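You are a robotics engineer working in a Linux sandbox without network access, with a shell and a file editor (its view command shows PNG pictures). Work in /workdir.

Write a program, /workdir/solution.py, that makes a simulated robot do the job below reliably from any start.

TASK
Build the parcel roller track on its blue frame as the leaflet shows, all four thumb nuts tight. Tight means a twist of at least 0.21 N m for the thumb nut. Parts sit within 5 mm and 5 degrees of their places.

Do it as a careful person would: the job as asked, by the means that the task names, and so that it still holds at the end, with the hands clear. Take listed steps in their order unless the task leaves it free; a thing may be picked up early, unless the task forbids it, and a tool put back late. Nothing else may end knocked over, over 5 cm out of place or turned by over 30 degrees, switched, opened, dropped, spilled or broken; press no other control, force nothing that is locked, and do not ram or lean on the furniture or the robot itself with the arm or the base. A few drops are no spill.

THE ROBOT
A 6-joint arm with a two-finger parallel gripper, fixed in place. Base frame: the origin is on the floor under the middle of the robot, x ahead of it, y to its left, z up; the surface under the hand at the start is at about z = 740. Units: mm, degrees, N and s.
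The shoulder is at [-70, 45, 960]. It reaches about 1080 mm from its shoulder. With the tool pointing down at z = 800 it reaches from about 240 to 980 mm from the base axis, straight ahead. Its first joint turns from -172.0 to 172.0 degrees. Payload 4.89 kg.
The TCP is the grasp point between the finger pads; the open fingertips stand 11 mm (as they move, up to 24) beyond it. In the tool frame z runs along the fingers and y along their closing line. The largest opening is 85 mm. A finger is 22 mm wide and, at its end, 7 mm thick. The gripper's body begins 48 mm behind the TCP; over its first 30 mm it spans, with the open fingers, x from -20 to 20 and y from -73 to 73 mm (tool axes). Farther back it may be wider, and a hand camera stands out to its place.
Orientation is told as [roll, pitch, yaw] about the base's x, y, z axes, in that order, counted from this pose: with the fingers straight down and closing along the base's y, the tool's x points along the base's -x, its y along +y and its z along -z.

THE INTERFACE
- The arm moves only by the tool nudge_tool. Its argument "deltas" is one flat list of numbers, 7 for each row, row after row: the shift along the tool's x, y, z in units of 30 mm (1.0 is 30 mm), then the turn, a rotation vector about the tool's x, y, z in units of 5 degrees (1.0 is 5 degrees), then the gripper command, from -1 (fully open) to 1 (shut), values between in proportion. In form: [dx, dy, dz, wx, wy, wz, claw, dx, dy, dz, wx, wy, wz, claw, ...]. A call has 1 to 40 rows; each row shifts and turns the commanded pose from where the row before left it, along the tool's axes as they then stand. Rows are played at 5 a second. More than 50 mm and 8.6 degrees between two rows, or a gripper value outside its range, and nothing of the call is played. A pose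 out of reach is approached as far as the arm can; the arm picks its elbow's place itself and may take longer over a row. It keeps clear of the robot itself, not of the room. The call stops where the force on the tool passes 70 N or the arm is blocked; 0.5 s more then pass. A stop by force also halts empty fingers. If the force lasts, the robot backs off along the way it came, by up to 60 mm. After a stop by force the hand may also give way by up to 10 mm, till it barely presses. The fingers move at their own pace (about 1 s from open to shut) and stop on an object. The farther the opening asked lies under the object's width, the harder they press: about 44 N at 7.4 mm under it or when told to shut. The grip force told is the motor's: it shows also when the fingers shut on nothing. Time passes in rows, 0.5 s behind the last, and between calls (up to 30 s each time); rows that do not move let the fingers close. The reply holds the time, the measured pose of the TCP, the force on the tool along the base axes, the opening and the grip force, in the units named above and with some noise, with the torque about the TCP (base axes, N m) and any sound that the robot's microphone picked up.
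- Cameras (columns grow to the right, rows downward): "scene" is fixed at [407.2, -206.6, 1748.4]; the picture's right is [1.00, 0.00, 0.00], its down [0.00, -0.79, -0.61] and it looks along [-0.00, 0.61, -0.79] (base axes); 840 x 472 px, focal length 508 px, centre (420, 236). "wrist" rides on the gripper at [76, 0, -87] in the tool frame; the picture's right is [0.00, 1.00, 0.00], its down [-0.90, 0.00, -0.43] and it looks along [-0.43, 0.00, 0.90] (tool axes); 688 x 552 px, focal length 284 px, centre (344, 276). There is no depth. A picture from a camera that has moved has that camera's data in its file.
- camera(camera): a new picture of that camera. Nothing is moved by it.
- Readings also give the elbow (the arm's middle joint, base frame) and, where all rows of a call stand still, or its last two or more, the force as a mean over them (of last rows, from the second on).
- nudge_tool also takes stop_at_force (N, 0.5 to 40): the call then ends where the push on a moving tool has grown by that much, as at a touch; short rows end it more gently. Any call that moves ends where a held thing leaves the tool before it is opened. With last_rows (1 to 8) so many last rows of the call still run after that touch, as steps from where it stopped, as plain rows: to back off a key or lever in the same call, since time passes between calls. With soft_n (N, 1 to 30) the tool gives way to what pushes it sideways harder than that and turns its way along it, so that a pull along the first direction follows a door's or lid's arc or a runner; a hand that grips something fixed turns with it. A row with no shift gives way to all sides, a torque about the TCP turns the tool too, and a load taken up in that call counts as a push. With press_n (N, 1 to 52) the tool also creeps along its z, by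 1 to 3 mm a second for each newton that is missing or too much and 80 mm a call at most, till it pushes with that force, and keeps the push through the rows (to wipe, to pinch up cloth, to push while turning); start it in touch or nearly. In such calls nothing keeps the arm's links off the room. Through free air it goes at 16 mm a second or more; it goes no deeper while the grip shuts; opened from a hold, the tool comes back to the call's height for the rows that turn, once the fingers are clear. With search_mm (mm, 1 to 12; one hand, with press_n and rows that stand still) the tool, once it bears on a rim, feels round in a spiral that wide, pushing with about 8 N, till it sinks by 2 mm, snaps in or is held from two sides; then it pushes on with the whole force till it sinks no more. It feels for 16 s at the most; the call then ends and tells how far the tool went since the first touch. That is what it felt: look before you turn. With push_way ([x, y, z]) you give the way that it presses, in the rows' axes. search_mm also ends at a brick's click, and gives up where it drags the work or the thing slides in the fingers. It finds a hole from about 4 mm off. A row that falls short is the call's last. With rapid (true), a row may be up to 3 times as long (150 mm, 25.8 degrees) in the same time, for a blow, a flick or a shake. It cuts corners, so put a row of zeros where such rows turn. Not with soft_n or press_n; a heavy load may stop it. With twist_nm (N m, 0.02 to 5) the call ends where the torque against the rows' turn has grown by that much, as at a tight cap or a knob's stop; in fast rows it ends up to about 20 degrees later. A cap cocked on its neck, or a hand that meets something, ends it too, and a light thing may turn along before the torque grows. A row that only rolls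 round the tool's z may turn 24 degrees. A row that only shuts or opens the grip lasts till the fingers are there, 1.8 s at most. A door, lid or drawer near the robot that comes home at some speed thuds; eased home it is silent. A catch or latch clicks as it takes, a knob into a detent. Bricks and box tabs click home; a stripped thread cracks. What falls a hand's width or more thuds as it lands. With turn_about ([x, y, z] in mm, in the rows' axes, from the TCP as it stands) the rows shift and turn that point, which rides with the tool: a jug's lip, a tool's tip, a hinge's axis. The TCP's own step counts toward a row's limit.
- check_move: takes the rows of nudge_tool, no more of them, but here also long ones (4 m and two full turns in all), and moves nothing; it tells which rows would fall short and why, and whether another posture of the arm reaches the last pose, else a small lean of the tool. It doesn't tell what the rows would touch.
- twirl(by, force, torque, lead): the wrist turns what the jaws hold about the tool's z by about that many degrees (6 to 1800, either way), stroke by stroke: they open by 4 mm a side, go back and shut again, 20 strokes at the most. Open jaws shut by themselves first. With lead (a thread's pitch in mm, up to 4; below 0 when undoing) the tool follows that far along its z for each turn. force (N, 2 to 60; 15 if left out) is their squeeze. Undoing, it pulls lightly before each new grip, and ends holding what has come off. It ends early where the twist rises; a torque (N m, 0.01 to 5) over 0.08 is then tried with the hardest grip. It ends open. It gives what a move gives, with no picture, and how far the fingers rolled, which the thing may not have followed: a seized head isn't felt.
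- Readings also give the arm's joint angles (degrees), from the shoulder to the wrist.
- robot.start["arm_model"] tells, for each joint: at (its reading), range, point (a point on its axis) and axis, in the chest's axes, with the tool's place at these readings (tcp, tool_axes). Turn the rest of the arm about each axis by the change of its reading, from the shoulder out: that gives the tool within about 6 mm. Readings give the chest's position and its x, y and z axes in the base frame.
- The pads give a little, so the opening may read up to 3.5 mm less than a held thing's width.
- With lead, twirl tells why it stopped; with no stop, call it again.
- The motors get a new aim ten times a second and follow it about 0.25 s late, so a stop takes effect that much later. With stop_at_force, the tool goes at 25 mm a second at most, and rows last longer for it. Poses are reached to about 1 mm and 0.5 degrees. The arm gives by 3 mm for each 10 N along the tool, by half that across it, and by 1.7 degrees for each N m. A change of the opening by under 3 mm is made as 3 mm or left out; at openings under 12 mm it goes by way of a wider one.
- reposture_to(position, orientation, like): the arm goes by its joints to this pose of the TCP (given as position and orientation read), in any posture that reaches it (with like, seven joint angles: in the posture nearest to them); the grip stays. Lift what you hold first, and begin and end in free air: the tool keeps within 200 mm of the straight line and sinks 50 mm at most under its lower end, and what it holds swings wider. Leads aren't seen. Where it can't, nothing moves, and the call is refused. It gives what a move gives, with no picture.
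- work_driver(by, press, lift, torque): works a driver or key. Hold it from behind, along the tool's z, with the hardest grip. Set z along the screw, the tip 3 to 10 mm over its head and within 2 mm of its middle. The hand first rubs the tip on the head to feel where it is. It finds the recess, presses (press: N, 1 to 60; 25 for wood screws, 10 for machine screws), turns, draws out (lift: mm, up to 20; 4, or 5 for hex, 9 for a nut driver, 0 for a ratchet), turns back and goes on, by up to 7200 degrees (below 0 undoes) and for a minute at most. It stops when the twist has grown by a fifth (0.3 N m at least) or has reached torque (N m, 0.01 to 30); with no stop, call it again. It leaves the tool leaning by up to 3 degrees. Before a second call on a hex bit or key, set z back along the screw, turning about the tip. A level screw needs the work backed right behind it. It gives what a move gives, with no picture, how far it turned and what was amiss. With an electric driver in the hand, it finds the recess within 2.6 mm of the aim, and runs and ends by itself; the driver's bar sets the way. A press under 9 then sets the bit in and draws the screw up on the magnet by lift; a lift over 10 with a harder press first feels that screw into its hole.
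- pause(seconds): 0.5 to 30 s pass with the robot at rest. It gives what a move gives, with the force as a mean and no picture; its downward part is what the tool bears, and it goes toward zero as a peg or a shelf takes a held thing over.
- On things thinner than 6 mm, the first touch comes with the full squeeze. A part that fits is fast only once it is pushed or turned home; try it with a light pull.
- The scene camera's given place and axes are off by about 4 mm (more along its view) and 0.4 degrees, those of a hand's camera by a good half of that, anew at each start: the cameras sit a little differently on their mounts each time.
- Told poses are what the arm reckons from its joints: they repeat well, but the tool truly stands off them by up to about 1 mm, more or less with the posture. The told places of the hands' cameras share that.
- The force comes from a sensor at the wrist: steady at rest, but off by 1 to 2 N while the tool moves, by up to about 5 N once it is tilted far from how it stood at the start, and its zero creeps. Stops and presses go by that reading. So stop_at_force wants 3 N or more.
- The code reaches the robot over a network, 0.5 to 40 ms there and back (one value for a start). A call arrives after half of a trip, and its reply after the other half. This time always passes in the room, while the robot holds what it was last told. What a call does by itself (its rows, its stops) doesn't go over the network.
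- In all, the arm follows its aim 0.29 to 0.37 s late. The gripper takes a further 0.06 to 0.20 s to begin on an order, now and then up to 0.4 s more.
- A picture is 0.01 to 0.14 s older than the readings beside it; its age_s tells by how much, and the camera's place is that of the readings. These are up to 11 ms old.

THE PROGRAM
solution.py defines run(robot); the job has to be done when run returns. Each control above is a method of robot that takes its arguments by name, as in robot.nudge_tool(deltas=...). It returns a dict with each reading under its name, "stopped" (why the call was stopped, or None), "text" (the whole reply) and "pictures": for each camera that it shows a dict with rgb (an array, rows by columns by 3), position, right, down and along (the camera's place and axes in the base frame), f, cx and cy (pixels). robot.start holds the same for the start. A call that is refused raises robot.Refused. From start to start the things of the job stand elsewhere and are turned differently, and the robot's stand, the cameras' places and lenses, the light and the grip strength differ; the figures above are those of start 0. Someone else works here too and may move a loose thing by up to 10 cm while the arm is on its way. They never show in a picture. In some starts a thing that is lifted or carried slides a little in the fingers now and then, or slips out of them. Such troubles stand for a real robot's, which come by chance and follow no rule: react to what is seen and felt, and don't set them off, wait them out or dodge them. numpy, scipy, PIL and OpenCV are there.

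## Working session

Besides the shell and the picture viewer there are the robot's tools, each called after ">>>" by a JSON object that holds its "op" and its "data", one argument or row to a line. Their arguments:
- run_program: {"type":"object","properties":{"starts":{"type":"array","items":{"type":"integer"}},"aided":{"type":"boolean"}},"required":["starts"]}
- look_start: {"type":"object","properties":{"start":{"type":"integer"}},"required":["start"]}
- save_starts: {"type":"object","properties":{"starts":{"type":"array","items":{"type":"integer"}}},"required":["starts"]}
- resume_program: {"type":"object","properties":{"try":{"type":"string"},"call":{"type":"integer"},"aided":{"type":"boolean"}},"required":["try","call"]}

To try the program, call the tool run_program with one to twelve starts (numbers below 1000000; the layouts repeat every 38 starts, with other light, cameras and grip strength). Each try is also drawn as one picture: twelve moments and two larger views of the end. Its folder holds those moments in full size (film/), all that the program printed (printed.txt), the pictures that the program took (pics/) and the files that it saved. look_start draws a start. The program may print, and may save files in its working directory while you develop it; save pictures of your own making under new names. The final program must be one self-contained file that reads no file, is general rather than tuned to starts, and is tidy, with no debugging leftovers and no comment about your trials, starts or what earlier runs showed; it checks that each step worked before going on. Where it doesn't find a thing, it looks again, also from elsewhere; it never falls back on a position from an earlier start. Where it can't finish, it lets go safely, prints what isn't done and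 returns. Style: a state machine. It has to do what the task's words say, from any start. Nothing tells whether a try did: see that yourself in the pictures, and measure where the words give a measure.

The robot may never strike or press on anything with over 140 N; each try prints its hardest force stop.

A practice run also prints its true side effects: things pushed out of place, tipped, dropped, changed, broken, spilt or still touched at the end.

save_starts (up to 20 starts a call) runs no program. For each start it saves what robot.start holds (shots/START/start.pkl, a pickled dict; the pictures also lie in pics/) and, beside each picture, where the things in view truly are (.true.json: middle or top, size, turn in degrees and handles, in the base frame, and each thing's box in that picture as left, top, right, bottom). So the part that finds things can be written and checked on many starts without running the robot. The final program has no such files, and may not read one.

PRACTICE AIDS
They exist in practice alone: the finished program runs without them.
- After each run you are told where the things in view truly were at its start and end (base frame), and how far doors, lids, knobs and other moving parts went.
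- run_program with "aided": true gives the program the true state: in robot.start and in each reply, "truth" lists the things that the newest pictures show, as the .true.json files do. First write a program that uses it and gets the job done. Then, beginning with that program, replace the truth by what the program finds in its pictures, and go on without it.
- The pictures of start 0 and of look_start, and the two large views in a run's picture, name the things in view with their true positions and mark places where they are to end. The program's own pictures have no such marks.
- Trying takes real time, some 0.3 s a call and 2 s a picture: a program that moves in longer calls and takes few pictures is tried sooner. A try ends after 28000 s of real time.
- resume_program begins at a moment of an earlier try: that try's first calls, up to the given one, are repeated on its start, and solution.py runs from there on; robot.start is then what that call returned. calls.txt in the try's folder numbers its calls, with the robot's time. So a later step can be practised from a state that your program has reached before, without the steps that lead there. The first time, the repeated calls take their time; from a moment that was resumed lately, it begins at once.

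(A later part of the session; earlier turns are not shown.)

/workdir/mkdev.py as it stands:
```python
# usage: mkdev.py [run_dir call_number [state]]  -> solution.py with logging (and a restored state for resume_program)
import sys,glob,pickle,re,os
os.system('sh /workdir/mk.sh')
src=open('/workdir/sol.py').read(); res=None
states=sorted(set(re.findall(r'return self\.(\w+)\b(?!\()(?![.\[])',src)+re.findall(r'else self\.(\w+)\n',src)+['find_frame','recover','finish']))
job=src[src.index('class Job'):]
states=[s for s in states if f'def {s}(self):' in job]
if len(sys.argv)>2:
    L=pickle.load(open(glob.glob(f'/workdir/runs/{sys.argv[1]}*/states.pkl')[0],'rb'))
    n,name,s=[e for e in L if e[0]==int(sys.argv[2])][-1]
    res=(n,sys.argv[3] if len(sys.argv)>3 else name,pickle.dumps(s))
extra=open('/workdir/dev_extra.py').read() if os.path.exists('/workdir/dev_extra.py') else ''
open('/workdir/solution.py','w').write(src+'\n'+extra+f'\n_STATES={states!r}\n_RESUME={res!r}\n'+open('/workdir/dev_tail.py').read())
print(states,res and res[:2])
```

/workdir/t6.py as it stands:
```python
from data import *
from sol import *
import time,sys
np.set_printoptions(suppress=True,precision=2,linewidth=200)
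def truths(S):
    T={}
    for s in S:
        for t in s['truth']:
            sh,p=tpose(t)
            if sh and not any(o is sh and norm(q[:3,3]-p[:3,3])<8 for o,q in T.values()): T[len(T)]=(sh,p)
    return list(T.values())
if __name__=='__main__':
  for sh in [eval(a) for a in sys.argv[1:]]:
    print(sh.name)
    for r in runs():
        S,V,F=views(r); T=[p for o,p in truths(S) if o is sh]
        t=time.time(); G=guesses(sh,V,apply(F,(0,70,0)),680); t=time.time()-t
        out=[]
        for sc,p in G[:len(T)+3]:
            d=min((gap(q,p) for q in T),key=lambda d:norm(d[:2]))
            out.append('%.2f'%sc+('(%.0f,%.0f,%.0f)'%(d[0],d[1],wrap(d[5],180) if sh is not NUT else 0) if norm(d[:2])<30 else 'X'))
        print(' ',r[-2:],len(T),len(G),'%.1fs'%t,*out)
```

```bash
cd /workdir; cat src/f_plan.py
```

```text
# ------------------------------------------------------------------------------------ planning

SHOULDER = np.array([60.0, 0.0, 960.0])
ARM_SPAN, POLE_SWING = 818.0, -106.0
UP = np.array([0.0, 0.0, 1.0])
TRAVEL_Z = BENCH_Z + 103
DRAW_BACK = 46.0
DRAG_OPENINGS = {BRAKE: 45, STEEL: 45, BAR: 45, NUT: 0, STOP: 45}


class Posture:
    """How the arm stands for a tool pose: its stretch, its wrist's roll and balls along its links."""

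    def __init__(self, tool):
        along = tool[:3, 2]
        wrist = tool[:3, 3] - 242 * along - SHOULDER
        self.radius = norm(wrist[:2])
        swing = np.arctan2(wrist[1], wrist[0]) - np.arcsin(min(1, 134 / self.radius))
        left = np.array([-np.sin(swing), np.cos(swing), 0])
        ahead = unit(np.cross(along, left))
        forearm = wrist - 134 * left - 100 * ahead
        self.swing, self.span = np.degrees(swing), norm(forearm)
        self.roll = np.degrees(np.arctan2(tool[:3, 1] @ ahead, -tool[:3, 0] @ ahead))
        self.balls = SHOULDER + [wrist + 60 * along, wrist, wrist - 100 * ahead, forearm + 67 * left,
                                 forearm, 0.9 * forearm + 15 * UP]
        self.sound = (175 < self.span < ARM_SPAN - 15 and self.radius > 255 and abs(self.roll) < 165
                      and self.swing > POLE_SWING and self.balls[1:, 2].min() > BENCH_Z + 140)


def eased(tool):
    """A tool pose moved a little way from the nearest limit of the arm's reach."""
    posture = Posture(tool)
    if posture.swing < POLE_SWING + 2:
        return turn(z=1.5) @ tool
    return shift(*tool[:2, 3] * (0.02 if posture.radius < 350 else -0.01)) @ tool


def path(start, goal, pace, swing=8.4):
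    """Poses along a straight line, turning the way round that the wrist allows."""
    first, last = Posture(start), Posture(goal)
    wanted = (last.swing - first.swing) - (last.roll - first.roll)
    yaw = wanted + wrap(heading(goal @ turn(z=90)) - heading(start @ turn(z=90)) - wanted)
    tilt = gap(start, turn(z=-yaw) @ goal)[3:]
    line = goal[:3, 3] - start[:3, 3]
    count = int(max(norm(line) / pace, (abs(yaw) + norm(tilt)) / swing)) + 1
    poses = [turn(z=yaw * part) @ start @ turn(*tilt * part) for part in np.arange(1, count + 1) / count]
    for k, pose in enumerate(poses, 1):
        pose[:3, 3] = start[:3, 3] + line * k / count
    return poses


@lru_cache(maxsize=None)
def hand_wire(opening):
    return np.vstack([solid.wire for solid in finger_solids(opening) + PALM])


@lru_cache(maxsize=None)
def swept_hand(opening, behind):
    """The hand's solids, drawn out backward by behind."""
    return [Solid(np.vstack([solid.corners, solid.corners - behind * UP]))
            for solid in finger_solids(opening) + PALM]


@lru_cache(maxsize=None)
def pad_corners(*openings):
    return np.vstack([solid.corners for opening in openings for solid in finger_solids(opening)[:2]])


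def headroom(tool, points, things):
    """The room between the tall things and the arm, with points that ride on the tool."""
    points, balls = apply(tool, points), Posture(tool).balls
    return min(min(thing.distance(points), thing.distance(balls) - 56)
               for thing in things if thing.shape in (LEAFLET, WALLS))


def forearm_room(tool, things):
    """The room between the forearm's end, which sinks as the hand leans, and the things under it."""
    balls = Posture(tool).balls[3:]
    if balls[:, 2].min() > TRAVEL_Z + 90:
        return np.inf
    return min(thing.distance(balls) for thing in things) - 80


def finger_room(tool, opening, obstacles, behind=0):
    """The room between the hand, on its way in along its axis, and a cloud of obstacle points."""
    points = apply(inv(tool), obstacles)
    points = points[(abs(points[:, :2] - (30, 0)) < 90).all(1) & (points[:, 2] < 36)]
    room = 12.0
    for solid in swept_hand(opening, behind):
        near = ((points > solid.corners.min(0) - room) & (points < solid.corners.max(0) + room)).all(1)
        room = solid.distance(points[near]).min(initial=room)
    return room


def raised(tool, points):
    """The tool's pose lifted, if need be, till points that ride on it pass over the low things."""
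    return shift(z=max(0, TRAVEL_Z - apply(tool, points)[:, 2].min())) @ tool


def route(start, goal, points, things, frame):
    """Waypoints in reach and clear of the leaflet: the straight way, or one bent toward the robot."""
    def drawn_in(tool):
        return shift(*-frame[:3, 1] * np.clip(apply(inv(frame), tool[:3, 3])[1] + 20, 0, None)) @ tool

    def room(waypoints):
        poses = [pose for a, b in zip([start, *waypoints], waypoints) for pose in path(a, b, 35, 15)]
        return min(15, *(min(headroom(pose, points, things), ARM_SPAN - Posture(pose).span) for pose in poses))

    first, last = raised(start, points), raised(goal, points)
    sag = shift(z=max(raised(pose, points)[2, 3] - pose[2, 3] for pose in path(first, last, 50, 15)))
    first, last = sag @ first, sag @ last
    best, most = None, -np.inf
    for middle in [], [drawn_in(first)], [drawn_in(last)], [drawn_in(first), drawn_in(last)]:
        waypoints = [first, *middle, last, goal]
        if (free := room(waypoints)) > most + 1:
            best, most = waypoints, free
        if most >= 15:
            break
    return best if most > min(0, room([start]) - 1) else None


def width(shape, in_hand):
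    """How wide a part is between the fingers."""
    upright, sideways = {BAR: (20, 20), NUT: (27, 18), STOP: (8, WIDE_OPEN)}.get(shape, (28, 28))
    return sideways if abs(in_hand[1, 2]) > 0.7 else upright


def setting_down(shape, in_hand):
    """How a held part is let go so that it comes to rest upright, or a quarter turn nearer to that.

    Returns the tool's attitude, the part's attitude at rest, and the quarter turns still lacking.
    """
    if width(shape, in_hand) == WIDE_OPEN:
        rest = turn(x=-90 * np.sign(in_hand[2, 1]))
        return rest @ inv(shift(*-in_hand[:3, 3]) @ in_hand), rest, 0
    most_tilt, topples = (52, 40) if shape is BAR else (45, 25)
    angle = np.degrees(np.arccos(np.clip(-in_hand[2, 2], -1, 1)))
    axis = unit(np.cross(UP, in_hand[:3, 2]))
    quarters = max(0, int(np.ceil((angle - most_tilt - topples) / 90)))
    angle -= 90 * quarters
    rest = HAND_DOWN @ turn(*axis * angle) @ shift(*-in_hand[:3, 3]) @ in_hand
    return HAND_DOWN @ turn(*axis * np.clip(angle, -most_tilt, most_tilt)), rest, quarters


def leans(tool):
    return tool[2, 2] > -0.77


def withdrawn(tool):
    """Where a leaning hand goes, level with the bench, so that what it let go can topple upright."""
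    return shift(*-15 * unit(tool[:2, 2]), 1) @ tool if leans(tool) else tool


@dataclass
class Grasp:
    """A way to hold a part: spin turns the part onto itself, and tool is the tool's pose on it then.

    The slack is how far the fingers may stay short of that pose.
    """
    spin: np.ndarray
    tool: np.ndarray
    width: int
    opening: int
    slack: float
    cost: float
    fit_for_seat: bool

    def on(self, part):
        return part.pose @ self.spin @ self.tool


def holds(shape):
    """Rows of (offset from the middle, roll, pitch, how far the fingertips reach past the middle)."""
    pitches = 0, -10, 10, -20, 20, -30, 30
    if shape in ROLLERS:
        return [*itertools.product((0, -15, 15, -30, 30, -45, 45, -56, 56), (0,), pitches, (8, 5, 3)),
                *itertools.product((0, -30, 30, -56, 56), (0,), (0, -20, 20), (0, -3))]
    if shape is BAR:
        return [*itertools.product((18, 35, 55, 75, 100), (0,), pitches, (3, 0)),
                *itertools.product((0, 25, 50, 75, 100), (-90, 90), (0,), (-4,))]
    if shape is NUT:
        overturned = [sign * pitch for pitch in range(45, 181, 15) for sign in (1, -1)]
        return [*itertools.product((0, -4, -8), (0,), pitches, (5, 1)),
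                *itertools.product((0,), (0,), overturned, (5, 1, -2, -4)),
                *itertools.product((0,), (-90, 90), (0,), (3, -2, -5))]
    slanted = [sign * pitch for pitch in (42, 47, 52, 60, 66, 90, 135, 180) for sign in (1, -1)]
    return [*itertools.product((0, -20, 20), (0,), pitches, (-12, -22)),
            *itertools.product((0,), (0,), slanted, (-26,)),
            *itertools.product((-25, -10, 5), (-90, 90), (45,), (-8.3,)),
            *itertools.product((-25, -10), (-90, 90), (30,), (-4.2,))]


@lru_cache(maxsize=None)
def spins(shape, pinched):
    """The turns of a shape onto itself. A nut that is pinched by its rim lines itself up."""
    yaws = range(0, 360, 180 if shape is not NUT else 15 if pinched else 45)
    rolls = {BAR: (0, 180), NUT: (0,), STOP: (0,)}.get(shape, (0, -8, 8, -16, 16, -22, 22, -30, 30, -38, 38))
    return [turn(z=yaw) @ turn(x=roll) for yaw in yaws for roll in rolls]


@lru_cache(maxsize=None)
def grasps(shape):
    """The ways to hold a shape, each with a cost for how awkward it is."""
    margins = {BAR: (12, 6), NUT: (12, 6), STOP: (22, 12)}.get(shape, (10, 6))
    found, best_depth = [], holds(shape)[0][3]
    for offset, roll, pitch, depth in holds(shape):
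        tool = shift(-offset) @ turn(x=roll) @ HAND_DOWN @ turn(y=pitch)
        across = width(shape, inv(tool))
        tool = tool @ shift(z=depth - fingertip(across))
        cost = ((offset / (2.4 if shape is NUT else 15)) ** 2 + min(abs(pitch) / 20, 2) ** 2
                + 0.6 * abs(best_depth - depth) + 40 * setting_down(shape, inv(tool))[2])
        exact = {NUT: pitch == roll == offset == 0, BAR: offset < 60 and abs(pitch + roll) <= 20,
                 STOP: True}.get(shape, depth > 0)
        openings = sorted({min(across + margin, WIDE_OPEN) for margin in margins}, reverse=True)
        slack = max(2.5, depth + (3 if shape is BAR else -2))
        found += [Grasp(spin, tool, across, opening, slack, cost + 1.5 * rank, exact)
                  for spin in spins(shape, depth < 0 and not roll) for rank, opening in enumerate(openings)]
    return found


def ranked_grasps(part):
    """The grasps that come from above, as (cost, grasp), the easiest first."""
    ranked, resting = [], rests(part.shape, part.pose, play=4)
    floor = min(BENCH_Z, part.skin[:, 2].min())
    for grasp in grasps(part.shape):
        if grasp.width == WIDE_OPEN and not resting:
            continue
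        tool = grasp.on(part)
        tilt = np.degrees(np.arccos(np.clip(-tool[2, 2], -1, 1)))
        if tilt < 50 and apply(tool, pad_corners(grasp.opening, grasp.width))[:, 2].min() > floor + 2:
            ranked.append((grasp.cost + (tilt / 11) ** 2, grasp))
    return sorted(ranked, key=lambda entry: entry[0])


def cloud(things, centre):
    """Points on the things round a place."""
    points = np.vstack([thing.skin for thing in things if thing.shape is not WALLS])
    return points[norm(points[:, :2] - centre[:2], axis=1) < 240]


def lookouts(tool):
    """The far and the near pose from which the hand looks at what it is about to take."""
    near = tool @ shift(z=-DRAW_BACK)
    return shift(z=80) @ near, near


def grasp_room(tool, opening, things, obstacles):
    """The least room that the hand has on its way to a grasp; below zero if the arm can't make it."""
    stations = tool, shift(z=35) @ tool, *lookouts(tool), shift(z=25) @ lookouts(tool)[0]
    if not all(Posture(station).sound for station in stations):
        return -np.inf
    room = min(finger_room(tool, opening, obstacles, 60), forearm_room(tool, things))
    if room > 0:
        room = min(room, *(headroom(station, hand_wire(opening), things) / 3 for station in stations))
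    return room


def seatings(shape, in_hand, seat):
    """The tool poses that bring a held part to its seat."""
    poses = [seat @ turn(z=yaw) @ inv(in_hand) for yaw in range(0, 360, 45 if shape is NUT else 180)]
    return [pose for pose in poses
            if all(Posture(station).sound for station in (pose, lookouts(pose)[1], shift(z=110) @ pose))]


def choose_grasp(part, things, now, surcharge=lambda grasp: 0):
    """The easiest grasp that has room, or None, with its cost."""
    obstacles, roll = cloud(things, part.place), Posture(now).roll
    best, least = None, np.inf
    for cost, grasp in ranked_grasps(part):
        if cost > least:
            break
        room = grasp_room(grasp.on(part), grasp.opening, things, obstacles)
        if room > 0.3:
            posture = Posture(grasp.on(part))
            cost += (1.5 * max(0, 4 - room) ** 2 + abs(posture.roll - roll) / 200
                     + max(0, posture.span - 780) / 12 + max(0, POLE_SWING + 3 - posture.swing) * 2)
            if cost < least and (cost := cost + surcharge(grasp)) < least:
                best, least = grasp, cost
    return best, least
```

```bash
cd /workdir; (echo "_SIM_LIMIT = 2200; _MOST = 0"; cat drop_extra.py) > dev_extra.py; python3 mkdev.py 060_start284 509 choose; sed -n 1,400p src/i_job.py
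```

```text
['approach', 'calibrate', 'carry', 'check', 'choose', 'drag', 'find_frame', 'finish', 'lift', 'park', 'recover', 'set_in', 'start_thread', 'survey', 'take', 'tighten'] (509, 'choose')


# ------------------------------------------------------------------------------------ the job
# Views are hand poses in the frame's axes: x, y, z, yaw, pitch.

FRAME_VIEWS = [(0, 30, 210, 90, 0), (130, 0, 170, 0, 0), (0, -60, 150, 90, -20), (-130, 0, 170, 180, 0),
               (0, -10, 190, 90, 20)]
BENCH_VIEWS = [(-350, -110, 230, 90, 8), (-350, 60, 230, 90, 0), (-300, 190, 200, 110, -20),
               (0, 120, 220, 90, -15), (370, 150, 230, 90, -5), (370, -80, 230, 90, 5)]
CLOSER_VIEWS = [(380, -40, 170, 150, 0), (330, 200, 180, 60, -15), (120, -110, 170, 30, 0),
                (-120, -110, 170, 150, 0), (-380, -60, 170, 30, 0), (-330, 150, 170, 60, -20),
                (0, 0, 170, 0, 0)]
HOVER = {BRAKE: 22, STEEL: 22, BAR: 41, NUT: 21, STOP: 34}
RETRY_SHIFTS = [(0, 0, 0), (0, 0, 0), (0, 0.8, 0.2), (0, -0.8, -0.2), (1, 0, -0.3), (-1, 0, 0.3)]
NUT_TORQUE, NUT_PITCH = 0.3, 1.25
MOST_STEPS, MOST_MISHAPS, MOST_DRAGS = 300, 16, 6


class Job:
    """Each state is a method that does one step, checks it and returns the next state."""

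    def __init__(self, robot):
        self.robot, self.arm = robot, Arm(robot)
        self.bench = None
        self.views, self.swivels = [], itertools.cycle((0, 40, -40))
        self.part = self.seat = self.grasp = self.hold = self.in_hand = None
        self.in_doubt, self.drags = False, 0

    def run(self):
        state, mishaps = self.find_frame, 0
        for _ in range(MOST_STEPS):
            try:
                state = state()
            except (Mishap, self.robot.Refused) as mishap:
                print(f"{state.__name__}: {mishap}")
                state, mishaps = self.recover, mishaps + 1
            if state == self.finish or mishaps == MOST_MISHAPS:
                break
        with suppress(Mishap, self.robot.Refused):
            self.finish()

    # ---- helpers

    def riders(self):
        """Points on the hand and on what it holds, in the tool's axes."""
        points = hand_wire(round(self.arm.opening))
        if self.in_hand is not None:
            points = np.vstack([points, apply(self.in_hand, self.part.shape.hull.wire)])
        return points

    def travel(self, goal):
        waypoints = route(self.arm.aim, goal, self.riders(), self.bench.things(), self.bench.frame)
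        if waypoints is None:
            raise Mishap("there is no free way for the arm")
        self.arm.move(*waypoints, pace=45 if self.in_hand is None else 30)

    def tour(self, stations):
        """Takes a picture at each station, or as near to it as the arm safely gets."""
        views = []
        self.arm.set_claw(WIDE_OPEN)
        for station in stations:
            tool = self.bench.frame @ hand(*station)
            for _ in range(30):
                if Posture(tool).sound and headroom(tool, hand_wire(85), self.bench.things()) > 15:
                    with suppress(OutOfReach):
                        self.travel(tool)
                    views.append(self.arm.look())
                    break
                tool = eased(tool)
        return views

    def back_off(self, rest=0):
        """Draws the empty hand out along its fingers, and lifts it till it clears the low things."""
        aim = self.arm.aim
        rise = raised(aim, self.riders())[2, 3] - aim[2, 3]
        if rise > 1:
            drawn = aim @ shift(z=max(rise / aim[2, 2], -DRAW_BACK))
            try:
                self.arm.move(drawn, raised(drawn, self.riders()), rest=rest)
            except OutOfReach:
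                self.arm.move(eased(eased(eased(raised(self.arm.aim, self.riders())))), pace=15)

    def holding(self):
        return self.in_hand is not None and abs(self.arm.opening - width(self.part.shape, self.in_hand)) < 4

    def draggable(self):
        return self.part.fallen and self.drags < MOST_DRAGS and self.bench.dragging(self.part)

    def let_go(self, margin):
        self.arm.grip(width(self.part.shape, self.in_hand) + margin)
        self.in_hand = None

    def measure_in_hand(self):
        """Looks how the part sits in the fingers. Returns the picture, or None if it doesn't tell."""
        view, shape = self.arm.look(), self.part.shape
        if not self.holding():
            raise Mishap(f"the {shape.name} is not in the fingers")
        spread = {NUT: (4, 0.5, 3, 0.1, 1, 0.1), BAR: (6, 0.5, 2, 0.1, 4, 0.5),
                  STOP: (5, 0.5, 5, 0.3, 4, 0.5)}.get(shape, (6, 0.5, 2, 0, 4, 0.5))
        if abs(self.in_hand[1, 2]) > 0.7:
            spread = np.take(spread, (0, 2, 1, 3, 5, 4))
        result = fit(shape, view.tool @ self.in_hand, [view], np.minimum(spread, 0.3), (2, 2))
        slid = settle(shape, view.tool @ self.in_hand, [view], [], spread)
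        if slid.agreement > result.agreement + 0.1:
            result = slid
        if result.agreement < 0.55:
            return None
        self.in_hand = inv(view.tool) @ result.pose
        self.part.pose = result.pose
        return view

    def seating(self):
        """The tool pose that seats the held part, from a new picture of it and of the frame."""
        bench, shape, view = self.bench, self.part.shape, self.measure_in_hand()
        if view is None:
            raise Mishap(f"the {shape.name} isn't seen well in the fingers")
        if shape is NUT and (norm(self.in_hand[:2, 3]) > 1.8 or self.in_hand[2, 2] > -0.998):
            raise Mishap("the thumb nut sits askew in the fingers")
        others = [thing for thing in bench.things() if thing.shape not in (FRAME, WALLS)]
        frame = fit(FRAME, bench.frame, [view], (0.3, 0.3, 0.01, 0.01, 0.01, 0.05), (3, 2), others).pose
        options = seatings(shape, self.in_hand, frame @ inv(bench.frame) @ self.seat.pose)
        tool = min(options, key=lambda option: norm(gap(self.arm.pose, option)[3:]), default=None)
        if tool is None or norm(gap(self.arm.pose, tool)[3:]) > 30:
            raise Mishap(f"the arm can't seat the {shape.name} as it is held")
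        return tool

    # ---- states

    def find_frame(self):
        scene = self.robot.start["pictures"]["scene"]
        found = guesses(FRAME, [View(scene, bench_white(scene))], self.arm.pose[:3, 3], 800)
        bearing = np.degrees(np.arctan2(*self.arm.pose[1::-1, 3]))
        for swing in 0, 0, 15, -30:
            if found and not swing:
                bearing = np.degrees(np.arctan2(*found[0][1][1::-1, 3]))
            lookout = turn(z=bearing + swing) @ hand(560, 0, BENCH_Z + 320, 0)
            self.arm.move(shift(z=lookout[2, 3] - self.arm.aim[2, 3]) @ self.arm.aim, lookout)
            scene = self.robot.camera(camera="scene")["pictures"]["scene"]
            views = [View(scene, bench_white(scene)), self.arm.look(balance=True)]
            found = guesses(FRAME, views, lookout[:3, 3], 800)
            if found and found[0][0] > 0.65:
                frame = found[0][1]
                self.bench = Bench(frame if frame[:2, 1] @ frame[:2, 3] > 0 else frame @ turn(z=180))
                return self.calibrate
        raise Mishap("the blue frame isn't in sight")

    def calibrate(self):
        """Fits the frame and the camera's seat on its mount to pictures from several sides."""
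        self.arm.move(self.bench.frame @ hand(0, 0, 290, 90))
        self.arm.look(balance=True)
        self.views = self.tour(FRAME_VIEWS)
        play = (3, 3, 3, 0.3, 0.3, 0.3)
        rough = fit(FRAME, self.bench.frame, self.views, SEARCHES[FRAME].spread, (20, 14, 9, 6), (), play)
        fine = fit(FRAME, on_bench(rough.pose), self.views, (20, 20, 1, 0.1, 0.1, 3), (4, 3, 2, 2),
                   [Thing(BOLTS, rough.pose)], play)
        if fine.agreement < 0.5:
            self.bench = None
            raise Mishap("the frame doesn't match its model")
        self.arm.mount = self.arm.mount @ rough.mount @ fine.mount
        self.bench = Bench(fine.pose)
        self.bench.discover([LEAFLET], self.views)
        return self.survey

    def survey(self):
        """Maps the loose parts, from more sides if one is lacking."""
        bench, views = self.bench, self.views or self.tour(FRAME_VIEWS)
        self.views, self.in_doubt = [], False
        swivel = next(self.swivels)
        closer = [(x, y, z, yaw + swivel, pitch) for x, y, z, yaw, pitch in CLOSER_VIEWS]
        for stations in BENCH_VIEWS, closer:
            views += self.tour(stations)
            bench.review(views)
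            bench.discover([LEAFLET, CRADLE, *reversed(PARTS)], views)
            lacking = {shape for shape in PARTS if bench.lacking(shape) > 0}
            if not lacking:
                break
        bench.fallen |= lacking
        return self.choose

    def choose(self):
        """Picks the next part: first those that are in the way, then by the leaflet."""
        bench, now = self.bench, self.arm.pose
        if not bench.open_seats():
            return self.finish
        self.grasp = None
        for self.part in bench.loose:
            if seat := bench.stud_under(self.part):
                self.seat = seat
                return self.approach
        self.seat = bench.open_seats()[0]
        shape = self.seat.shape

        def walled_in_later(part):
            later = bench.fixed + bench.built_before(part.shape)
            return rests(part.shape, part.pose) and choose_grasp(part, later, now)[0] is None

        wanted = [part for part in bench.loose if part.shape is shape]
        inside = [part for part in bench.loose if bench.inside_frame(part)]
        blockers = [part for part in bench.loose
                    if part in inside or (part.fallen if part in wanted else walled_in_later(part))]
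        urgent = [part for part in blockers if part in wanted and inside in ([], [part])]
        neighbours = [part for part in bench.loose if any(part.distance(other.skin) < 20 for other in wanted)]
        stopovers = bench.useful_stopovers(self.seat, now)
        if any(map(lies_flat, wanted)) and not stopovers:
            return self.finish
        clearing = [([part for part in blockers if part not in wanted], None), (urgent, self.seat),
                    *((blockers, stopover) for stopover in stopovers), (blockers, None)]
        fetching = [(wanted, self.seat), (wanted, None), (neighbours, None)]
        for errands, wedged in (clearing, inside), (fetching, wanted):
            for parts, seat in errands:
                costs = [bench.grasp_for(part, seat, now)[1] for part in parts]
                if min(costs, default=np.inf) < np.inf:
                    self.part, self.seat = parts[int(np.argmin(costs))], seat
                    return self.approach
            for self.part in wedged:
                if self.draggable():
                    return self.drag
        raise Mishap(f"no {shape.name} can be taken")

    def drag(self):
        """Draws a part that lies where it can't be gripped to a place where it can."""
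        arm, shape = self.arm, self.part.shape
        self.drags += 1
        first, last = self.bench.dragging(self.part)
        arm.set_claw(DRAG_OPENINGS[shape])
        self.travel(shift(z=45) @ first)
        if not arm.feel(shift(z=-4) @ first, 5):
            raise Mishap(f"the fingertips don't find the {shape.name}")
        arm.play(path(first, last, 6 if shape is STOP else 2, 4), press_n=10 if shape is STOP else 6)
        arm.aim = arm.pose
        self.back_off()
        return self.survey

    def approach(self):
        """Comes to the part in two steps, measuring it and its neighbours at each."""
        arm, bench, part = self.arm, self.bench, self.part
        stage = 0
        for _ in range(8):
            self.grasp, _ = bench.grasp_for(part, self.seat, arm.pose, self.grasp)
            if self.grasp is None:
                self.back_off()
                return self.choose
            self.hold = self.grasp.on(part)
            far, near = lookouts(self.hold)
            error = gap(near if stage == 2 else far, arm.pose)
            if max(norm(error[:2]), norm(error[3:])) > (22 if stage < 2 else 12 if part.fallen else 6):
                self.back_off()
                stage = 0
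            if stage == 2:
                return self.take
            if stage == 0:
                self.travel(far)
            else:
                arm.set_claw(self.grasp.opening)
                arm.move(far, near, pace=25, rest=3)
            view = arm.look()
            if not bench.follow(part, view):
                raise Mishap(f"the {part.shape.name} isn't where it was")
            bench.refresh(view, part)
            stage += 1
        raise Mishap(f"the {part.shape.name} can't be approached")

    def take(self):
        arm, part, tool = self.arm, self.part, self.hold
        arm.set_claw(self.grasp.opening)
        arm.move(tool @ shift(z=gap(tool, arm.aim)[2]), rest=1)
        touched = arm.feel(tool, 8)
        short = gap(arm.pose, tool)[2] if touched else 0
        if short > self.grasp.slack:
            if self.draggable():
                self.bench.failed_holds.append(tool)
                self.back_off()
                return self.drag
            raise Mishap(f"the fingers met something beside the {part.shape.name}")
        arm.move(tool @ shift(z=-max(0, short - 1)))
        part.pose = part.pose @ self.grasp.spin
        self.in_hand = inv(arm.pose) @ part.pose
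        self.in_hand[1, 3] = 0
        arm.grip(0)
        if not self.holding():
            raise Mishap(f"the fingers closed to {arm.opening:.0f} mm on the {part.shape.name}")
        return self.start_thread if self.bench.stud_under(part) else self.lift

    def lift(self):
        start = self.arm.aim
        if self.arm.feel(shift(z=35) @ start, 20):
            self.arm.move(start)
            self.let_go(10)
            raise Mishap(f"the {self.part.shape.name} doesn't come free")
        self.hold = None
        self.arm.move(self.arm.aim)
        if self.in_hand[2, 2] < -0.8:
            self.measure_in_hand()
        return self.carry if self.seat else self.park

    def park(self):
        """Sets the held part down out of the way, and upright if it had fallen over."""
        arm = self.arm
        tool, rest = self.bench.parking(self.part, self.in_hand, arm.pose)
        self.travel(raised(tool, self.riders()))
        arm.move(shift(z=25) @ tool, pace=25, rest=0)
        arm.feel(shift(z=-1.5) @ tool, 4, pace=4)
        self.part.pose = rest
        self.part.fallen = lies_flat(self.part)
        self.let_go(5 if leans(tool) else 10)
        if leans(tool):
            self.in_doubt = True
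            arm.move(withdrawn(arm.aim), pace=4, rest=0)
        self.back_off()
        return self.survey if self.in_doubt else self.choose

    def carry(self):
        options = self.bench.seatings(self.seat, self.in_hand)
        if not options:
            raise Mishap(f"the arm can't seat the {self.part.shape.name} as it is held")
        now, best = Posture(self.arm.pose).roll, -45 if self.part.shape is NUT else 0
        rolls = np.array([Posture(option).roll for option in options])
        tool = options[np.argmin(abs(rolls - now) / 2 + abs(rolls - best))]
        self.travel(raised(tool, self.riders()))
        return self.set_in

    def set_in(self):
        """Lowers the part into its seat by feel; where it catches, tries again a little aside."""
        arm, shape = self.arm, self.part.shape
        for x, y, yaw in RETRY_SHIFTS:
            arm.move(shift(z=HOVER[shape]) @ self.seating(), pace=25)
            tool = self.seating() @ self.in_hand @ shift(x, y) @ turn(z=yaw) @ inv(self.in_hand)
            arm.move(shift(z=HOVER[shape] - 5) @ tool, pace=2, rest=0)
            arm.feel(shift(z=-1.5) @ tool, 6, pace=3)
            short = arm.pose[2, 3] - tool[2, 3]
            if short < {NUT: 11.5, BAR: 2.5, STOP: 3.5}.get(shape, 4.5):
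                if shape is NUT:
                    return self.start_thread
                self.let_go(6)
                return self.check
            arm.move(shift(z=HOVER[shape] + 12) @ tool, pace=12)
        raise Mishap(f"the {shape.name} doesn't go in")

    def start_thread(self):
        """Turns the nut onto its thread without letting go, and tries it with a light pull."""
        arm = self.arm
        axis = arm.aim @ self.in_hand
        arm.play([axis @ turn(z=-8 * row) @ inv(self.in_hand) for row in range(16)], press_n=5, twist_nm=0.1)
        arm.aim = on_thread = arm.pose
        arm.feel(shift(z=8) @ on_thread, 10, pace=2)
        if arm.pose[2, 3] > on_thread[2, 3] + 3:
            raise Mishap("the thumb nut hasn't caught its thread")
        arm.move(on_thread)
        self.in_hand = None
        return self.tighten

    def tighten(self):
        for _ in range(5):
            if stopped := self.arm.twirl(by=1440, force=20, torque=NUT_TORQUE, lead=NUT_PITCH):
                break
        if "torque asked" not in str(stopped):
            raise Mishap(f"the thumb nut isn't tight: {stopped}")
        return self.check

    def check(self):
        """Looks whether the part that was let go sits in its seat."""
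        bench, part = self.bench, self.part
        self.back_off(rest=2)
        bench.loose.remove(part)
        pose = bench.in_seat(self.seat, [self.arm.look()])
        if pose is None or pose[2, 3] > self.seat.place[2] + 4:
            bench.fallen.add(part.shape)
            raise Mishap(f"the {part.shape.name} isn't seen in its seat")
        if self.seat in bench.stopovers:
            bench.loose.append(Thing(STOP, pose, fallen=True))
        else:
            bench.fitted.append(self.seat)
        return self.choose

    def recover(self):
        """Frees the hand after a mishap, and takes stock anew."""
        self.in_doubt = True
        if self.hold is not None:
            self.bench.failed_holds.append(self.hold)
            self.hold = None
        if self.holding() and self.seat:
            self.seat = None
            return self.lift
        self.free_hand()
        return self.survey if self.bench else self.find_frame

    def free_hand(self):
        if self.holding():
            self.arm.feel(shift(z=BENCH_Z - apply(self.arm.aim, self.riders())[:, 2].min()) @ self.arm.aim, 5)
        if self.in_hand is not None:
            self.bench.fallen.add(self.part.shape)
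            self.let_go(10)
        self.back_off()

    def finish(self):
        """Takes the hand clear of the work and tells what is left undone."""
        seats = self.bench.open_seats() if self.bench else None
        if seats is None:
            print("Nothing is built: the blue frame wasn't found.")
        elif seats:
```

>>> {"op": "resume_program", "data": {
  "try": "060_start284",
  "call": 509,
  "aided": true
}}

```text
start 284: the program ran to its end; ended at 1093 s after 126 calls; force stops 0; side effects: none; picture: runs/061_start284/film.png
truly, at the start (base frame, mm): steel roller middle [339.0, 888.0, 754.0], turned 74.0 degrees; steel roller middle [67.0, 597.0, 763.0], turned 48.0 degrees; steel roller middle [389.0, 484.0, 754.0], turned 21.0 degrees; brake roller middle [196.0, 738.0, 763.0], turned 48.0 degrees; steel roller middle [99.0, 632.0, 763.0], turned 48.0 degrees; steel roller middle [164.0, 703.0, 763.0], turned 48.0 degrees; brake roller middle [35.0, 562.0, 763.0], turned 48.0 degrees; guide bar middle [569.0, 269.0, 750.0], turned 40.0 degrees; guide bar middle [643.0, 251.0, 750.0], turned 50.0 degrees; end stop middle [666.0, 145.0, 790.0], turned -60.0 degrees; thumb nut middle [286.0, 331.0, 749.0], turned 11.0 degrees; thumb nut middle [362.0, 212.0, 749.0], turned -11.0 degrees; thumb nut middle [550.0, 477.0, 749.0], turned 7.0 degrees; thumb nut middle [776.0, 237.0, 749.0], turned 51.0 degrees; leaflet middle [604.0, 681.0, 873.0], turned -45.0 degrees
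truly, at the end (base frame, mm): steel roller middle [465.0, 371.0, 775.0], turned -45.0 degrees; steel roller middle [302.0, 533.0, 775.0], turned -45.0 degrees; steel roller middle [367.0, 468.0, 775.0], turned -45.0 degrees; brake roller middle [399.0, 435.0, 775.0], turned 135.0 degrees; steel roller middle [335.0, 501.0, 775.0], turned -45.0 degrees; steel roller middle [432.0, 402.0, 775.0], turned -45.0 degrees; brake roller middle [497.0, 338.0, 775.0], turned -45.0 degrees; guide bar middle [462.0, 497.0, 795.0], turned 135.0 degrees; guide bar middle [337.0, 373.0, 795.0], turned 135.0 degrees; end stop middle [522.0, 311.0, 794.0], turned 135.0 degrees; thumb nut middle [543.0, 416.0, 821.0], turned -97.0 degrees; thumb nut middle [419.0, 291.0, 821.0], turned -52.0 degrees; thumb nut middle [256.0, 454.0, 821.0], turned -52.0 degrees; thumb nut middle [380.0, 578.0, 821.0], turned -8.0 degrees; leaflet middle [604.0, 681.0, 873.0], turned -45.0 degrees; roller cradle middle [132.0, 668.0, 754.0], turned 47.0 degrees
The track is built and its four thumb nuts are tight.
END sim 1093s real 167s cpu 28 calls 635 pics 40
```

View /workdir/runs/061_start284/film.png

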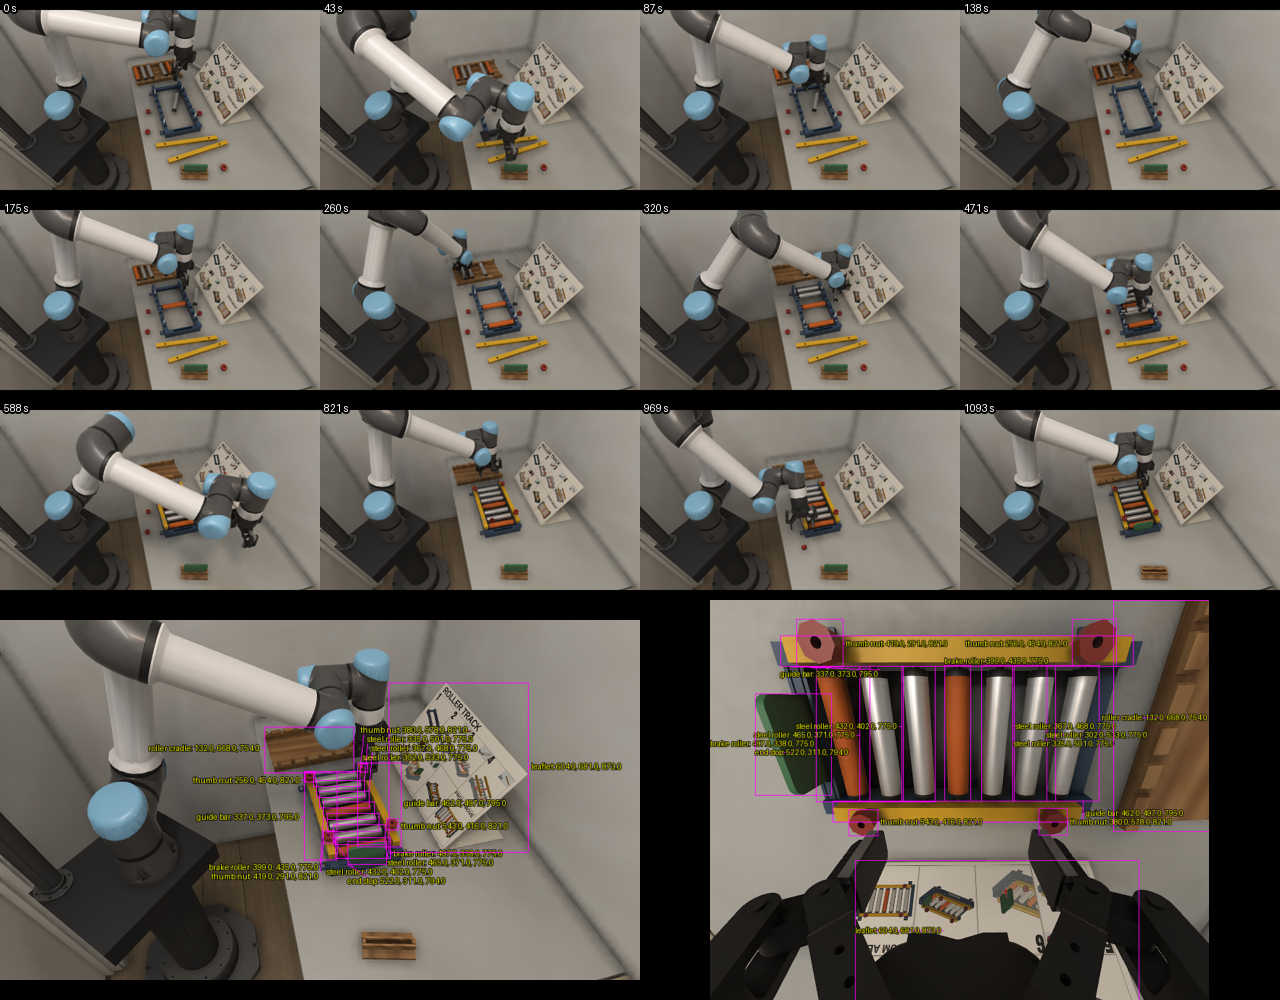

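```bash
cd /workdir; grep -v "^      #" runs/061_start284/log.txt | cut -c1-170 | head -50; (python3 t11.py > t11_new.txt; diff t11_new.txt t11_post.txt | head -20)
```

```text
[0s #510 pic0 cpu1] choose thumb nut [113. -41.  42.]
[0s #510 pic0 cpu4] approach thumb nut [113. -41.  42.]
      follow thumb nut True [ 0.31  0.16  1.71  3.97 13.14  0.13] agree 0.81/47
      follow thumb nut True [0.09 0.23 0.66 1.56 4.01 0.05] agree 0.89/37
      follow thumb nut True [ 0.25 -0.64 -0.01  0.94  1.59 -1.12] agree 0.91/35
      follow thumb nut True [-0.82  0.54 -0.41  0.34  1.77 -3.97] agree 0.74/38
[898s #519 pic4 cpu12] take thumb nut [111. -41.  41.]
      feel touch=False left=-0.3 before [ 0.21 -0.19 -0.24 -0.13 -0.2  -0.03] after [ 0.63 -0.53  0.12 -0.26 -0.26 -0.03]
[905s #523 pic4 cpu12] lift thumb nut [111. -41.  41.]
      feel touch=False left=-0.0 before [ 0.53 -0.34  0.    0.34 -0.1  -0.12] after [-0.17 -0.63  0.09 -0.03 -0.1  -0.03]
[908s #525 pic4 cpu12] park thumb nut [111. -41.  41.]
      feel touch=True left=0.9 before [-0.75 -0.19 -0.34  0.01  0.15  0.02] after [-0.97 -0.27 -0.26  0.01  0.15  0.02]
[928s #531 pic4 cpu21] survey thumb nut [ 240. -120.   14.]
[963s #553 pic15 cpu22] choose thumb nut [ 243. -120.   14.]
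[963s #553 pic15 cpu23] approach thumb nut [ 243. -120.   14.]
      follow thumb nut True [ 0.    0.19 -0.8   1.33  0.   -0.  ] agree 0.93/42
      follow thumb nut True [ 0.   -0.21 -0.11 -0.5   0.   -0.  ] agree 0.84/44
[971s #557 pic17 cpu24] take thumb nut [ 244. -120.   14.]
      feel touch=False left=0.7 before [-0.06  0.21 -0.43 -0.06 -0.04  0.01] after [ 0.53  0.51 -0.51 -0.07 -0.15  0.01]
[978s #561 pic17 cpu24] lift thumb nut [ 244. -120.   14.]
      feel touch=False left=1.2 before [ 0.42  0.47 -0.52 -0.06 -0.04  0.01] after [ 0.73 -0.03 -0.92 -0.06 -0.04  0.01]
[981s #563 pic17 cpu24] park thumb nut [ 244. -120.   14.]
      feel touch=False left=1.6 before [-0.56 -0.14  0.3  -0.01  0.15 -0.17] after [-1.35 -0.14 -0.89 -0.11  0.05 -0.17]
[992s #569 pic17 cpu24] survey thumb nut [ 240. -120.   10.]
[1027s #591 pic28 cpu26] choose thumb nut [ 244. -120.   10.]
[1027s #591 pic28 cpu26] approach thumb nut [ 244. -120.   10.]
      follow thumb nut True [ 0.02  0.15 -0.    0.    0.   -0.67] agree 0.98/62
      follow thumb nut True [-0.09  0.28  0.    0.    0.    0.  ] agree 0.95/62
[1033s #595 pic30 cpu27] take thumb nut [ 244. -121.   10.]
      feel touch=False left=0.3 before [ 0.65  0.4   0.26 -0.02  0.14  0.29] after [ 0.46  0.29 -0.29 -0.03  0.17 -0.14]
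[1039s #599 pic30 cpu27] lift thumb nut [ 244. -121.   10.]
      feel touch=False left=0.2 before [ 0.31  0.18 -0.39  0.06  0.14 -0.11] after [ 0.38  0.39 -0.19  0.06  0.14 -0.11]
      pic31 in hand True [ 0.07 -0.09  0.01  0.    0.01  0.  ] agree 1.00/40 w=26.8 F=[0.1, -0.1, -0.5]
[1043s #602 pic31 cpu27] carry thumb nut [ 244. -121.   45.]
[1046s #603 pic31 cpu27] set_in thumb nut [ 244. -121.   45.]
      pic32 in hand True [ 0.03  0.01  0.03 -0.   -0.01  0.  ] agree 0.88/40 w=26.8 F=[0.7, -0.1, 0.0]
      pic33 in hand True [ 0.02 -0.01 -0.02 -0.   -0.    0.  ] agree 0.88/40 w=26.8 F=[0.1, -0.2, 0.4]
      feel touch=True left=9.8 before [ 0.19 -0.17  0.23 -0.02 -0.04  0.13] after [ 0.5  -0.18 -9.77 -0.02 -0.04  0.13]
[1050s #608 pic33 cpu27] start_thread thumb nut [115. -88.  95.]
      feel touch=True left=-8.0 before [ 0.  0.  0. -0.  0. -0.] after [-0.03  0.01  8.   -0.    0.   -0.  ]
[1056s #611 pic33 cpu27] tighten thumb nut [115. -88.  95.]
[1058s #612 pic33 cpu27] check thumb nut [115. -88.  95.]
[1058s #613 pic33 cpu27] choose thumb nut [115. -88.  95.]
[1058s #613 pic33 cpu27] approach end stop [394. -17.  51.]
      follow end stop True [ 1.78 -0.01  0.    0.   -0.   -0.28] agree 0.82/137
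      follow end stop True [-0.16  0.11  0.    0.   -0.   -0.04] agree 0.87/133
[1064s #617 pic35 cpu27] take end stop [394. -15.  51.]
      feel touch=False left=0.3 before [ 0.33  0.36 -0.7  -0.24 -0.13 -0.22] after [-0.28  0.05 -0.26  0.2  -0.16  0.22]
[1070s #621 pic35 cpu27] lift end stop [394. -15.  51.]
      feel touch=False left=1.3 before [-0.22  0.04 -0.37  0.16 -0.13  0.18] after [ 0.17  0.15 -1.27  0.16 -0.13  0.18]
```

```bash
cd /workdir; cp sol.py keep/sol_061.py; ls src; cat src/h_*.py
```

```text
a_geometry.py
b_models.py
c_vision.py
d_fit.py
e_search.py
f_plan.py
g_arm.py
h_bench.py
i_job.py


# ------------------------------------------------------------------------------------ the bench


class Bench:
    """What is known of the work place: the frame, the props, and the loose and the fitted parts."""

    def __init__(self, frame):
        self.frame = frame
        self.fixed = [Thing(shape, frame) for shape in (FRAME, BOLTS, WALLS)]
        self.seats = [Thing(shape, frame @ seat) for shape, seat in SEATS]
        self.stopovers = [Thing(STOP, frame @ pose) for pose in STOPOVERS]
        self.props, self.loose, self.fitted = [], [], []
        self.fallen, self.failed_holds = set(), []

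    def things(self, *besides):
        every = self.fixed + self.props + self.loose + self.fitted
        return [thing for thing in every if thing not in besides]

    def lacking(self, shape):
        return PARTS.get(shape, 1) - sum(thing.shape is shape for thing in self.things())

    def open_seats(self):
        return [seat for seat in self.seats if seat not in self.fitted]

    def in_seat(self, seat, views):
        """The pose of the part that the views show in a seat, or None. A nut may stand higher."""
        others = self.things(seat)
        if seat.shape is NUT:
            result = settle(NUT, seat.pose @ shift(z=4), views, others, (0.7, 0.7, 6, 0.1, 0.1, 20))
        else:
            play = (1.5, 1, 2, 1.5, 1, 1) if seat.shape is STOP else (1.5, 0.5, 0.5, 0, 0.2, 0.2)
            result = confirm(seat, views, others, play)
        there = (result.share if seat.shape is BAR else result.agreement) > 0.55 and result.marks > 20
        return result.pose if there and abs(gap(seat.pose, result.pose)[:2]).max() < 4 else None

    def review(self, views):
        """Forgets the loose parts that aren't where they were, and notes what sits in the next seats.

        The slotted block is light, so it is measured anew as well.
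        """
        for part in list(self.loose):
            result = confirm(part, views, self.things(part), sliding(part.shape, part.pose, 1.5))
            if convincing(part.shape, result):
                part.pose = result.pose
            else:
                self.loose.remove(part)
        for block in (prop for prop in self.props if prop.shape is STOP_STAND):
            for found in find(STOP_STAND, views, block.place, 100, self.things(block), 1):
                block.pose = found.pose
        seats = self.open_seats()
        for seat in seats:
            if seat.shape is seats[0].shape and not occupied(seat.shape, seat.pose, self.loose):
                if (pose := self.in_seat(seat, views)) is not None and seat.shape is NUT:
                    self.loose.append(Thing(NUT, pose))
                elif pose is not None:
                    self.fitted.append(seat)

    def stud_under(self, part):
        """The open seat on whose stud a nut stands, or None."""
        if part.shape is NUT and part.pose[2, 2] > 0.99:
            for seat in self.open_seats():
                if seat.shape is NUT and (abs(gap(seat.pose, part.pose)[:3]) < (3, 3, 12)).all():
                    return seat
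        return None

    def discover(self, shapes, views):
        """Adds the things of these shapes that the views show and that aren't known yet."""
        for shape in shapes:
            if shape in self.fallen and self.lacking(shape) > 0:
                self.loose += find_fallen(shape, views, self.things(), self.lacking(shape))
            if (lacking := self.lacking(shape)) > 0:
                middle, radius = ((0, 230, 0), 220) if shape is LEAFLET else ((0, 100, 0), 680)
                found = find(shape, views, apply(self.frame, middle), radius, self.things(), lacking)
                (self.loose if shape in PARTS else self.props).extend(found)
                if shape is STOP and found:
                    self.props = [prop for prop in self.props if prop.shape is not STOP_STAND]
                    self.props.append(Thing(STOP_STAND, on_bench(found[0].pose)))

    def follow(self, part, view):
        """Measures a loose part anew, and looks round if it was moved. Returns whether it was seen."""
        others = self.things(part)
        play = sliding(part.shape, part.pose, 8)
        result = settle(part.shape, part.pose, [view], others, play)
        if part.fallen and result.agreement < 0.8:
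            tipped = settle(part.shape, part.pose, [view], others, FALLEN[part.shape].spread)
            if tipped.agreement > result.agreement + 0.1:
                result = tipped
        if part.fallen and (part.shape is NUT or lies_flat(part)):
            flipped = settle(part.shape, part.pose @ turn(x=180), [view], others, play)
            if flipped.agreement > result.agreement + 0.04:
                result = flipped
        sure = result.marks > 25 and (result.agreement > 0.7 or result.share > 0.95)
        found = [] if sure or part.fallen else find(part.shape, [view], part.place, 150, others, 1)
        if sure or found or convincing(part.shape, result):
            part.pose = found[0].pose if found else result.pose
            return True
        return False

    def refresh(self, view, *besides):
        """Follows the loose parts that a picture should show but doesn't."""
        for part in self.loose:
            if part not in besides and norm(part.place[:2] - view.pose[:2, 3]) < 280:
                play = sliding(part.shape, part.pose, 2)
                result = fit(part.shape, part.pose, [view], play, (4, 2), self.things(part))
                if result.marks > 30 and result.agreement < 0.3:
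                    self.follow(part, view)

    def inside_frame(self, part):
        points = apply(inv(self.frame) @ part.pose, part.shape.solids[0].wire)
        return (abs(points[:, :2]) < (183, 96)).all(1).any()

    def built_before(self, shape):
        """The parts that may stand on the frame when one of this shape is fetched."""
        last = max(index for index, seat in enumerate(self.seats) if seat.shape is shape)
        return self.seats[:last]

    def grasp_for(self, part, seat, now, begun=None):
        """The best grasp that brings a part to a seat (or anywhere, without one), with its cost.

        A grasp already begun is favoured, and those like one that failed are shunned.
        """
        def surcharge(grasp):
            if seat and not (grasp.fit_for_seat and self.seatings(seat, inv(grasp.tool))):
                return np.inf
            offsets = [inv(failed) @ grasp.on(part) for failed in self.failed_holds]
            failures = sum(norm(offset[:3, 3]) < 20 and abs(offset.diagonal()).min() > 0.99
                           for offset in offsets)
            return 6 * failures + 5 * (begun is not None and grasp is not begun)

        same = self.loose if part in self.stopovers else [part]
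        return choose_grasp(part, self.things(*same), now, surcharge)

    def seatings(self, seat, in_hand):
        things, across = self.fixed + self.props + self.fitted, width(seat.shape, in_hand)
        obstacles = cloud(things, seat.place)
        return [tool for tool in seatings(seat.shape, in_hand, seat.pose)
                if min(finger_room(tool, across, obstacles), forearm_room(tool, things)) > 0
                and headroom(tool, hand_wire(across), things) > 5]

    def useful_stopovers(self, seat, now):
        """The stopovers from which the end stop can be brought to its seat."""
        return [stopover for stopover in self.stopovers
                if seat.shape is STOP and self.grasp_for(stopover, seat, now)[0]]

    def dragging(self, part):
        """How the fingertips, pressed on a fallen part, draw it into the open, or None if they can't.

        Returns the tool's first and last pose. A roller rolls, and so goes only half as far.
        """
        shape, others, flat = part.shape, self.things(part), lies_flat(part)
        pose, opening = laid(shape, part.pose) if flat else part.pose, DRAG_OPENINGS[shape]
        skin, obstacles = Thing(shape, pose).skin, cloud(others, part.place)
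        top = skin[norm(skin[:, :2] - pose[:2, 3], axis=1) < 12, 2].max() + fingertip(opening)
        tools = [hand(*pose[:2, 3], top, heading(pose) + yaw) for yaw in ((0, 180) if flat else (90, 270))]
        tools = [tool for tool in tools if grasp_room(tool, opening, others, obstacles) > 0]
        if not tools:
            return None
        first = min(tools, key=lambda tool: abs(Posture(tool).roll))
        in_hand = inv(first) @ pose

        def clearance(tool):
            points = apply(tool @ in_hand, shape.solids[0].wire)
            return min(thing.distance(points) for thing in others)

        def passable(last):
            way = path(first, last, 15, 15)
            return len(way) > 1 and all(clearance(tool) > least for tool in way)

        least = min(clearance(first), 3) - 1
        if flat:
            return first, self.parking(part, in_hand, first, (5,), passable)[0]
        rolls, ends = shape in ROLLERS, [(np.inf, None)]
        for move in circle(20, 2, heading(first)) if rolls else circle(20, 8, heading(self.frame)):
            if passable(last := shift(*move) @ first):
                moved = Thing(shape, shift(*move / (2 if rolls else 1)) @ pose)
                ends.append((choose_grasp(moved, others, first)[1], (first, last)))
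        return min(ends, key=lambda end: end[0])[1]

    def parking(self, part, in_hand, now, margins=(18, 8), passable=lambda tool: True):
        """The nearest free place for a held part, from where it can be taken well later on.

        Returns the tool's pose for letting go and the part's pose at rest.
        """
        shape, others, across = part.shape, self.things(part), width(part.shape, in_hand)
        later = others + [seat for seat in self.built_before(shape) if seat not in others]
        keep_off = [thing for thing in later if thing.shape not in (BOLTS, WALLS)]
        tool, rest, _ = setting_down(shape, in_hand)
        lowest = apply(tool, np.vstack([apply(in_hand, shape.hull.corners), hand_wire(across)]))[:, 2].min()
        tool = shift(*-(tool @ in_hand)[:2, 3], -lowest) @ tool
        rest = shift(z=-apply(rest, shape.hull.corners)[:, 2].min()) @ rest
        least, easiest = ranked_grasps(Thing(shape, shift(z=BENCH_Z) @ rest))[0]
        stopovers = self.useful_stopovers(self.seats[-1], now) if across == WIDE_OPEN else []

        def surcharge(grasp):
            leads_on = not stopovers or any(self.seatings(seat, inv(grasp.tool)) for seat in stopovers)
            return 0 if leads_on and grasp.fit_for_seat >= easiest.fit_for_seat else np.inf

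        def roomy(last):
            obstacles, opening = cloud(others, last[:3, 3]), min(across + 10, WIDE_OPEN)
            return all(grasp_room(pose, opening, others, obstacles) > 3 for pose in (last, withdrawn(last)))

        here, bearing = apply(inv(self.frame), part.place)[:2], heading(inv(self.frame) @ now @ turn(z=90))
        yaws = (bearing, *range(0, 360, 15 if leans(tool) else 90))
        spots = sorted(itertools.product(range(-460, 500, 20), range(-180, 320, 20), yaws),
                       key=lambda spot: norm(spot[:2] - here) + abs(wrap(spot[2] - bearing)))
        for margin, (x, y, yaw) in itertools.product(margins, spots):
            spot = shift(x, y) @ turn(z=yaw - heading(tool @ turn(z=90)))
            outline = apply(spot @ rest, shape.hull.corners)
            if outline[:, 1].min() < BENCH_FRONT + 30 or abs(outline[:, 0]).max() > BENCH_X - 40:
                continue
            spot = on_bench(self.frame) @ spot
            parked = Thing(shape, spot @ rest)
            points = apply(parked.pose, shape.hull.wire)
            clearances = (thing.shape.hull.distance(apply(inv(thing.pose), points)) for thing in keep_off)
            if (all(clearance.min() > margin for clearance in clearances) and passable(spot @ tool)
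                    and roomy(spot @ tool) and choose_grasp(parked, later, now, surcharge)[1] < least + 4):
                return spot @ tool, parked.pose
        raise Mishap(f"there is no free place for the {shape.name}")
```

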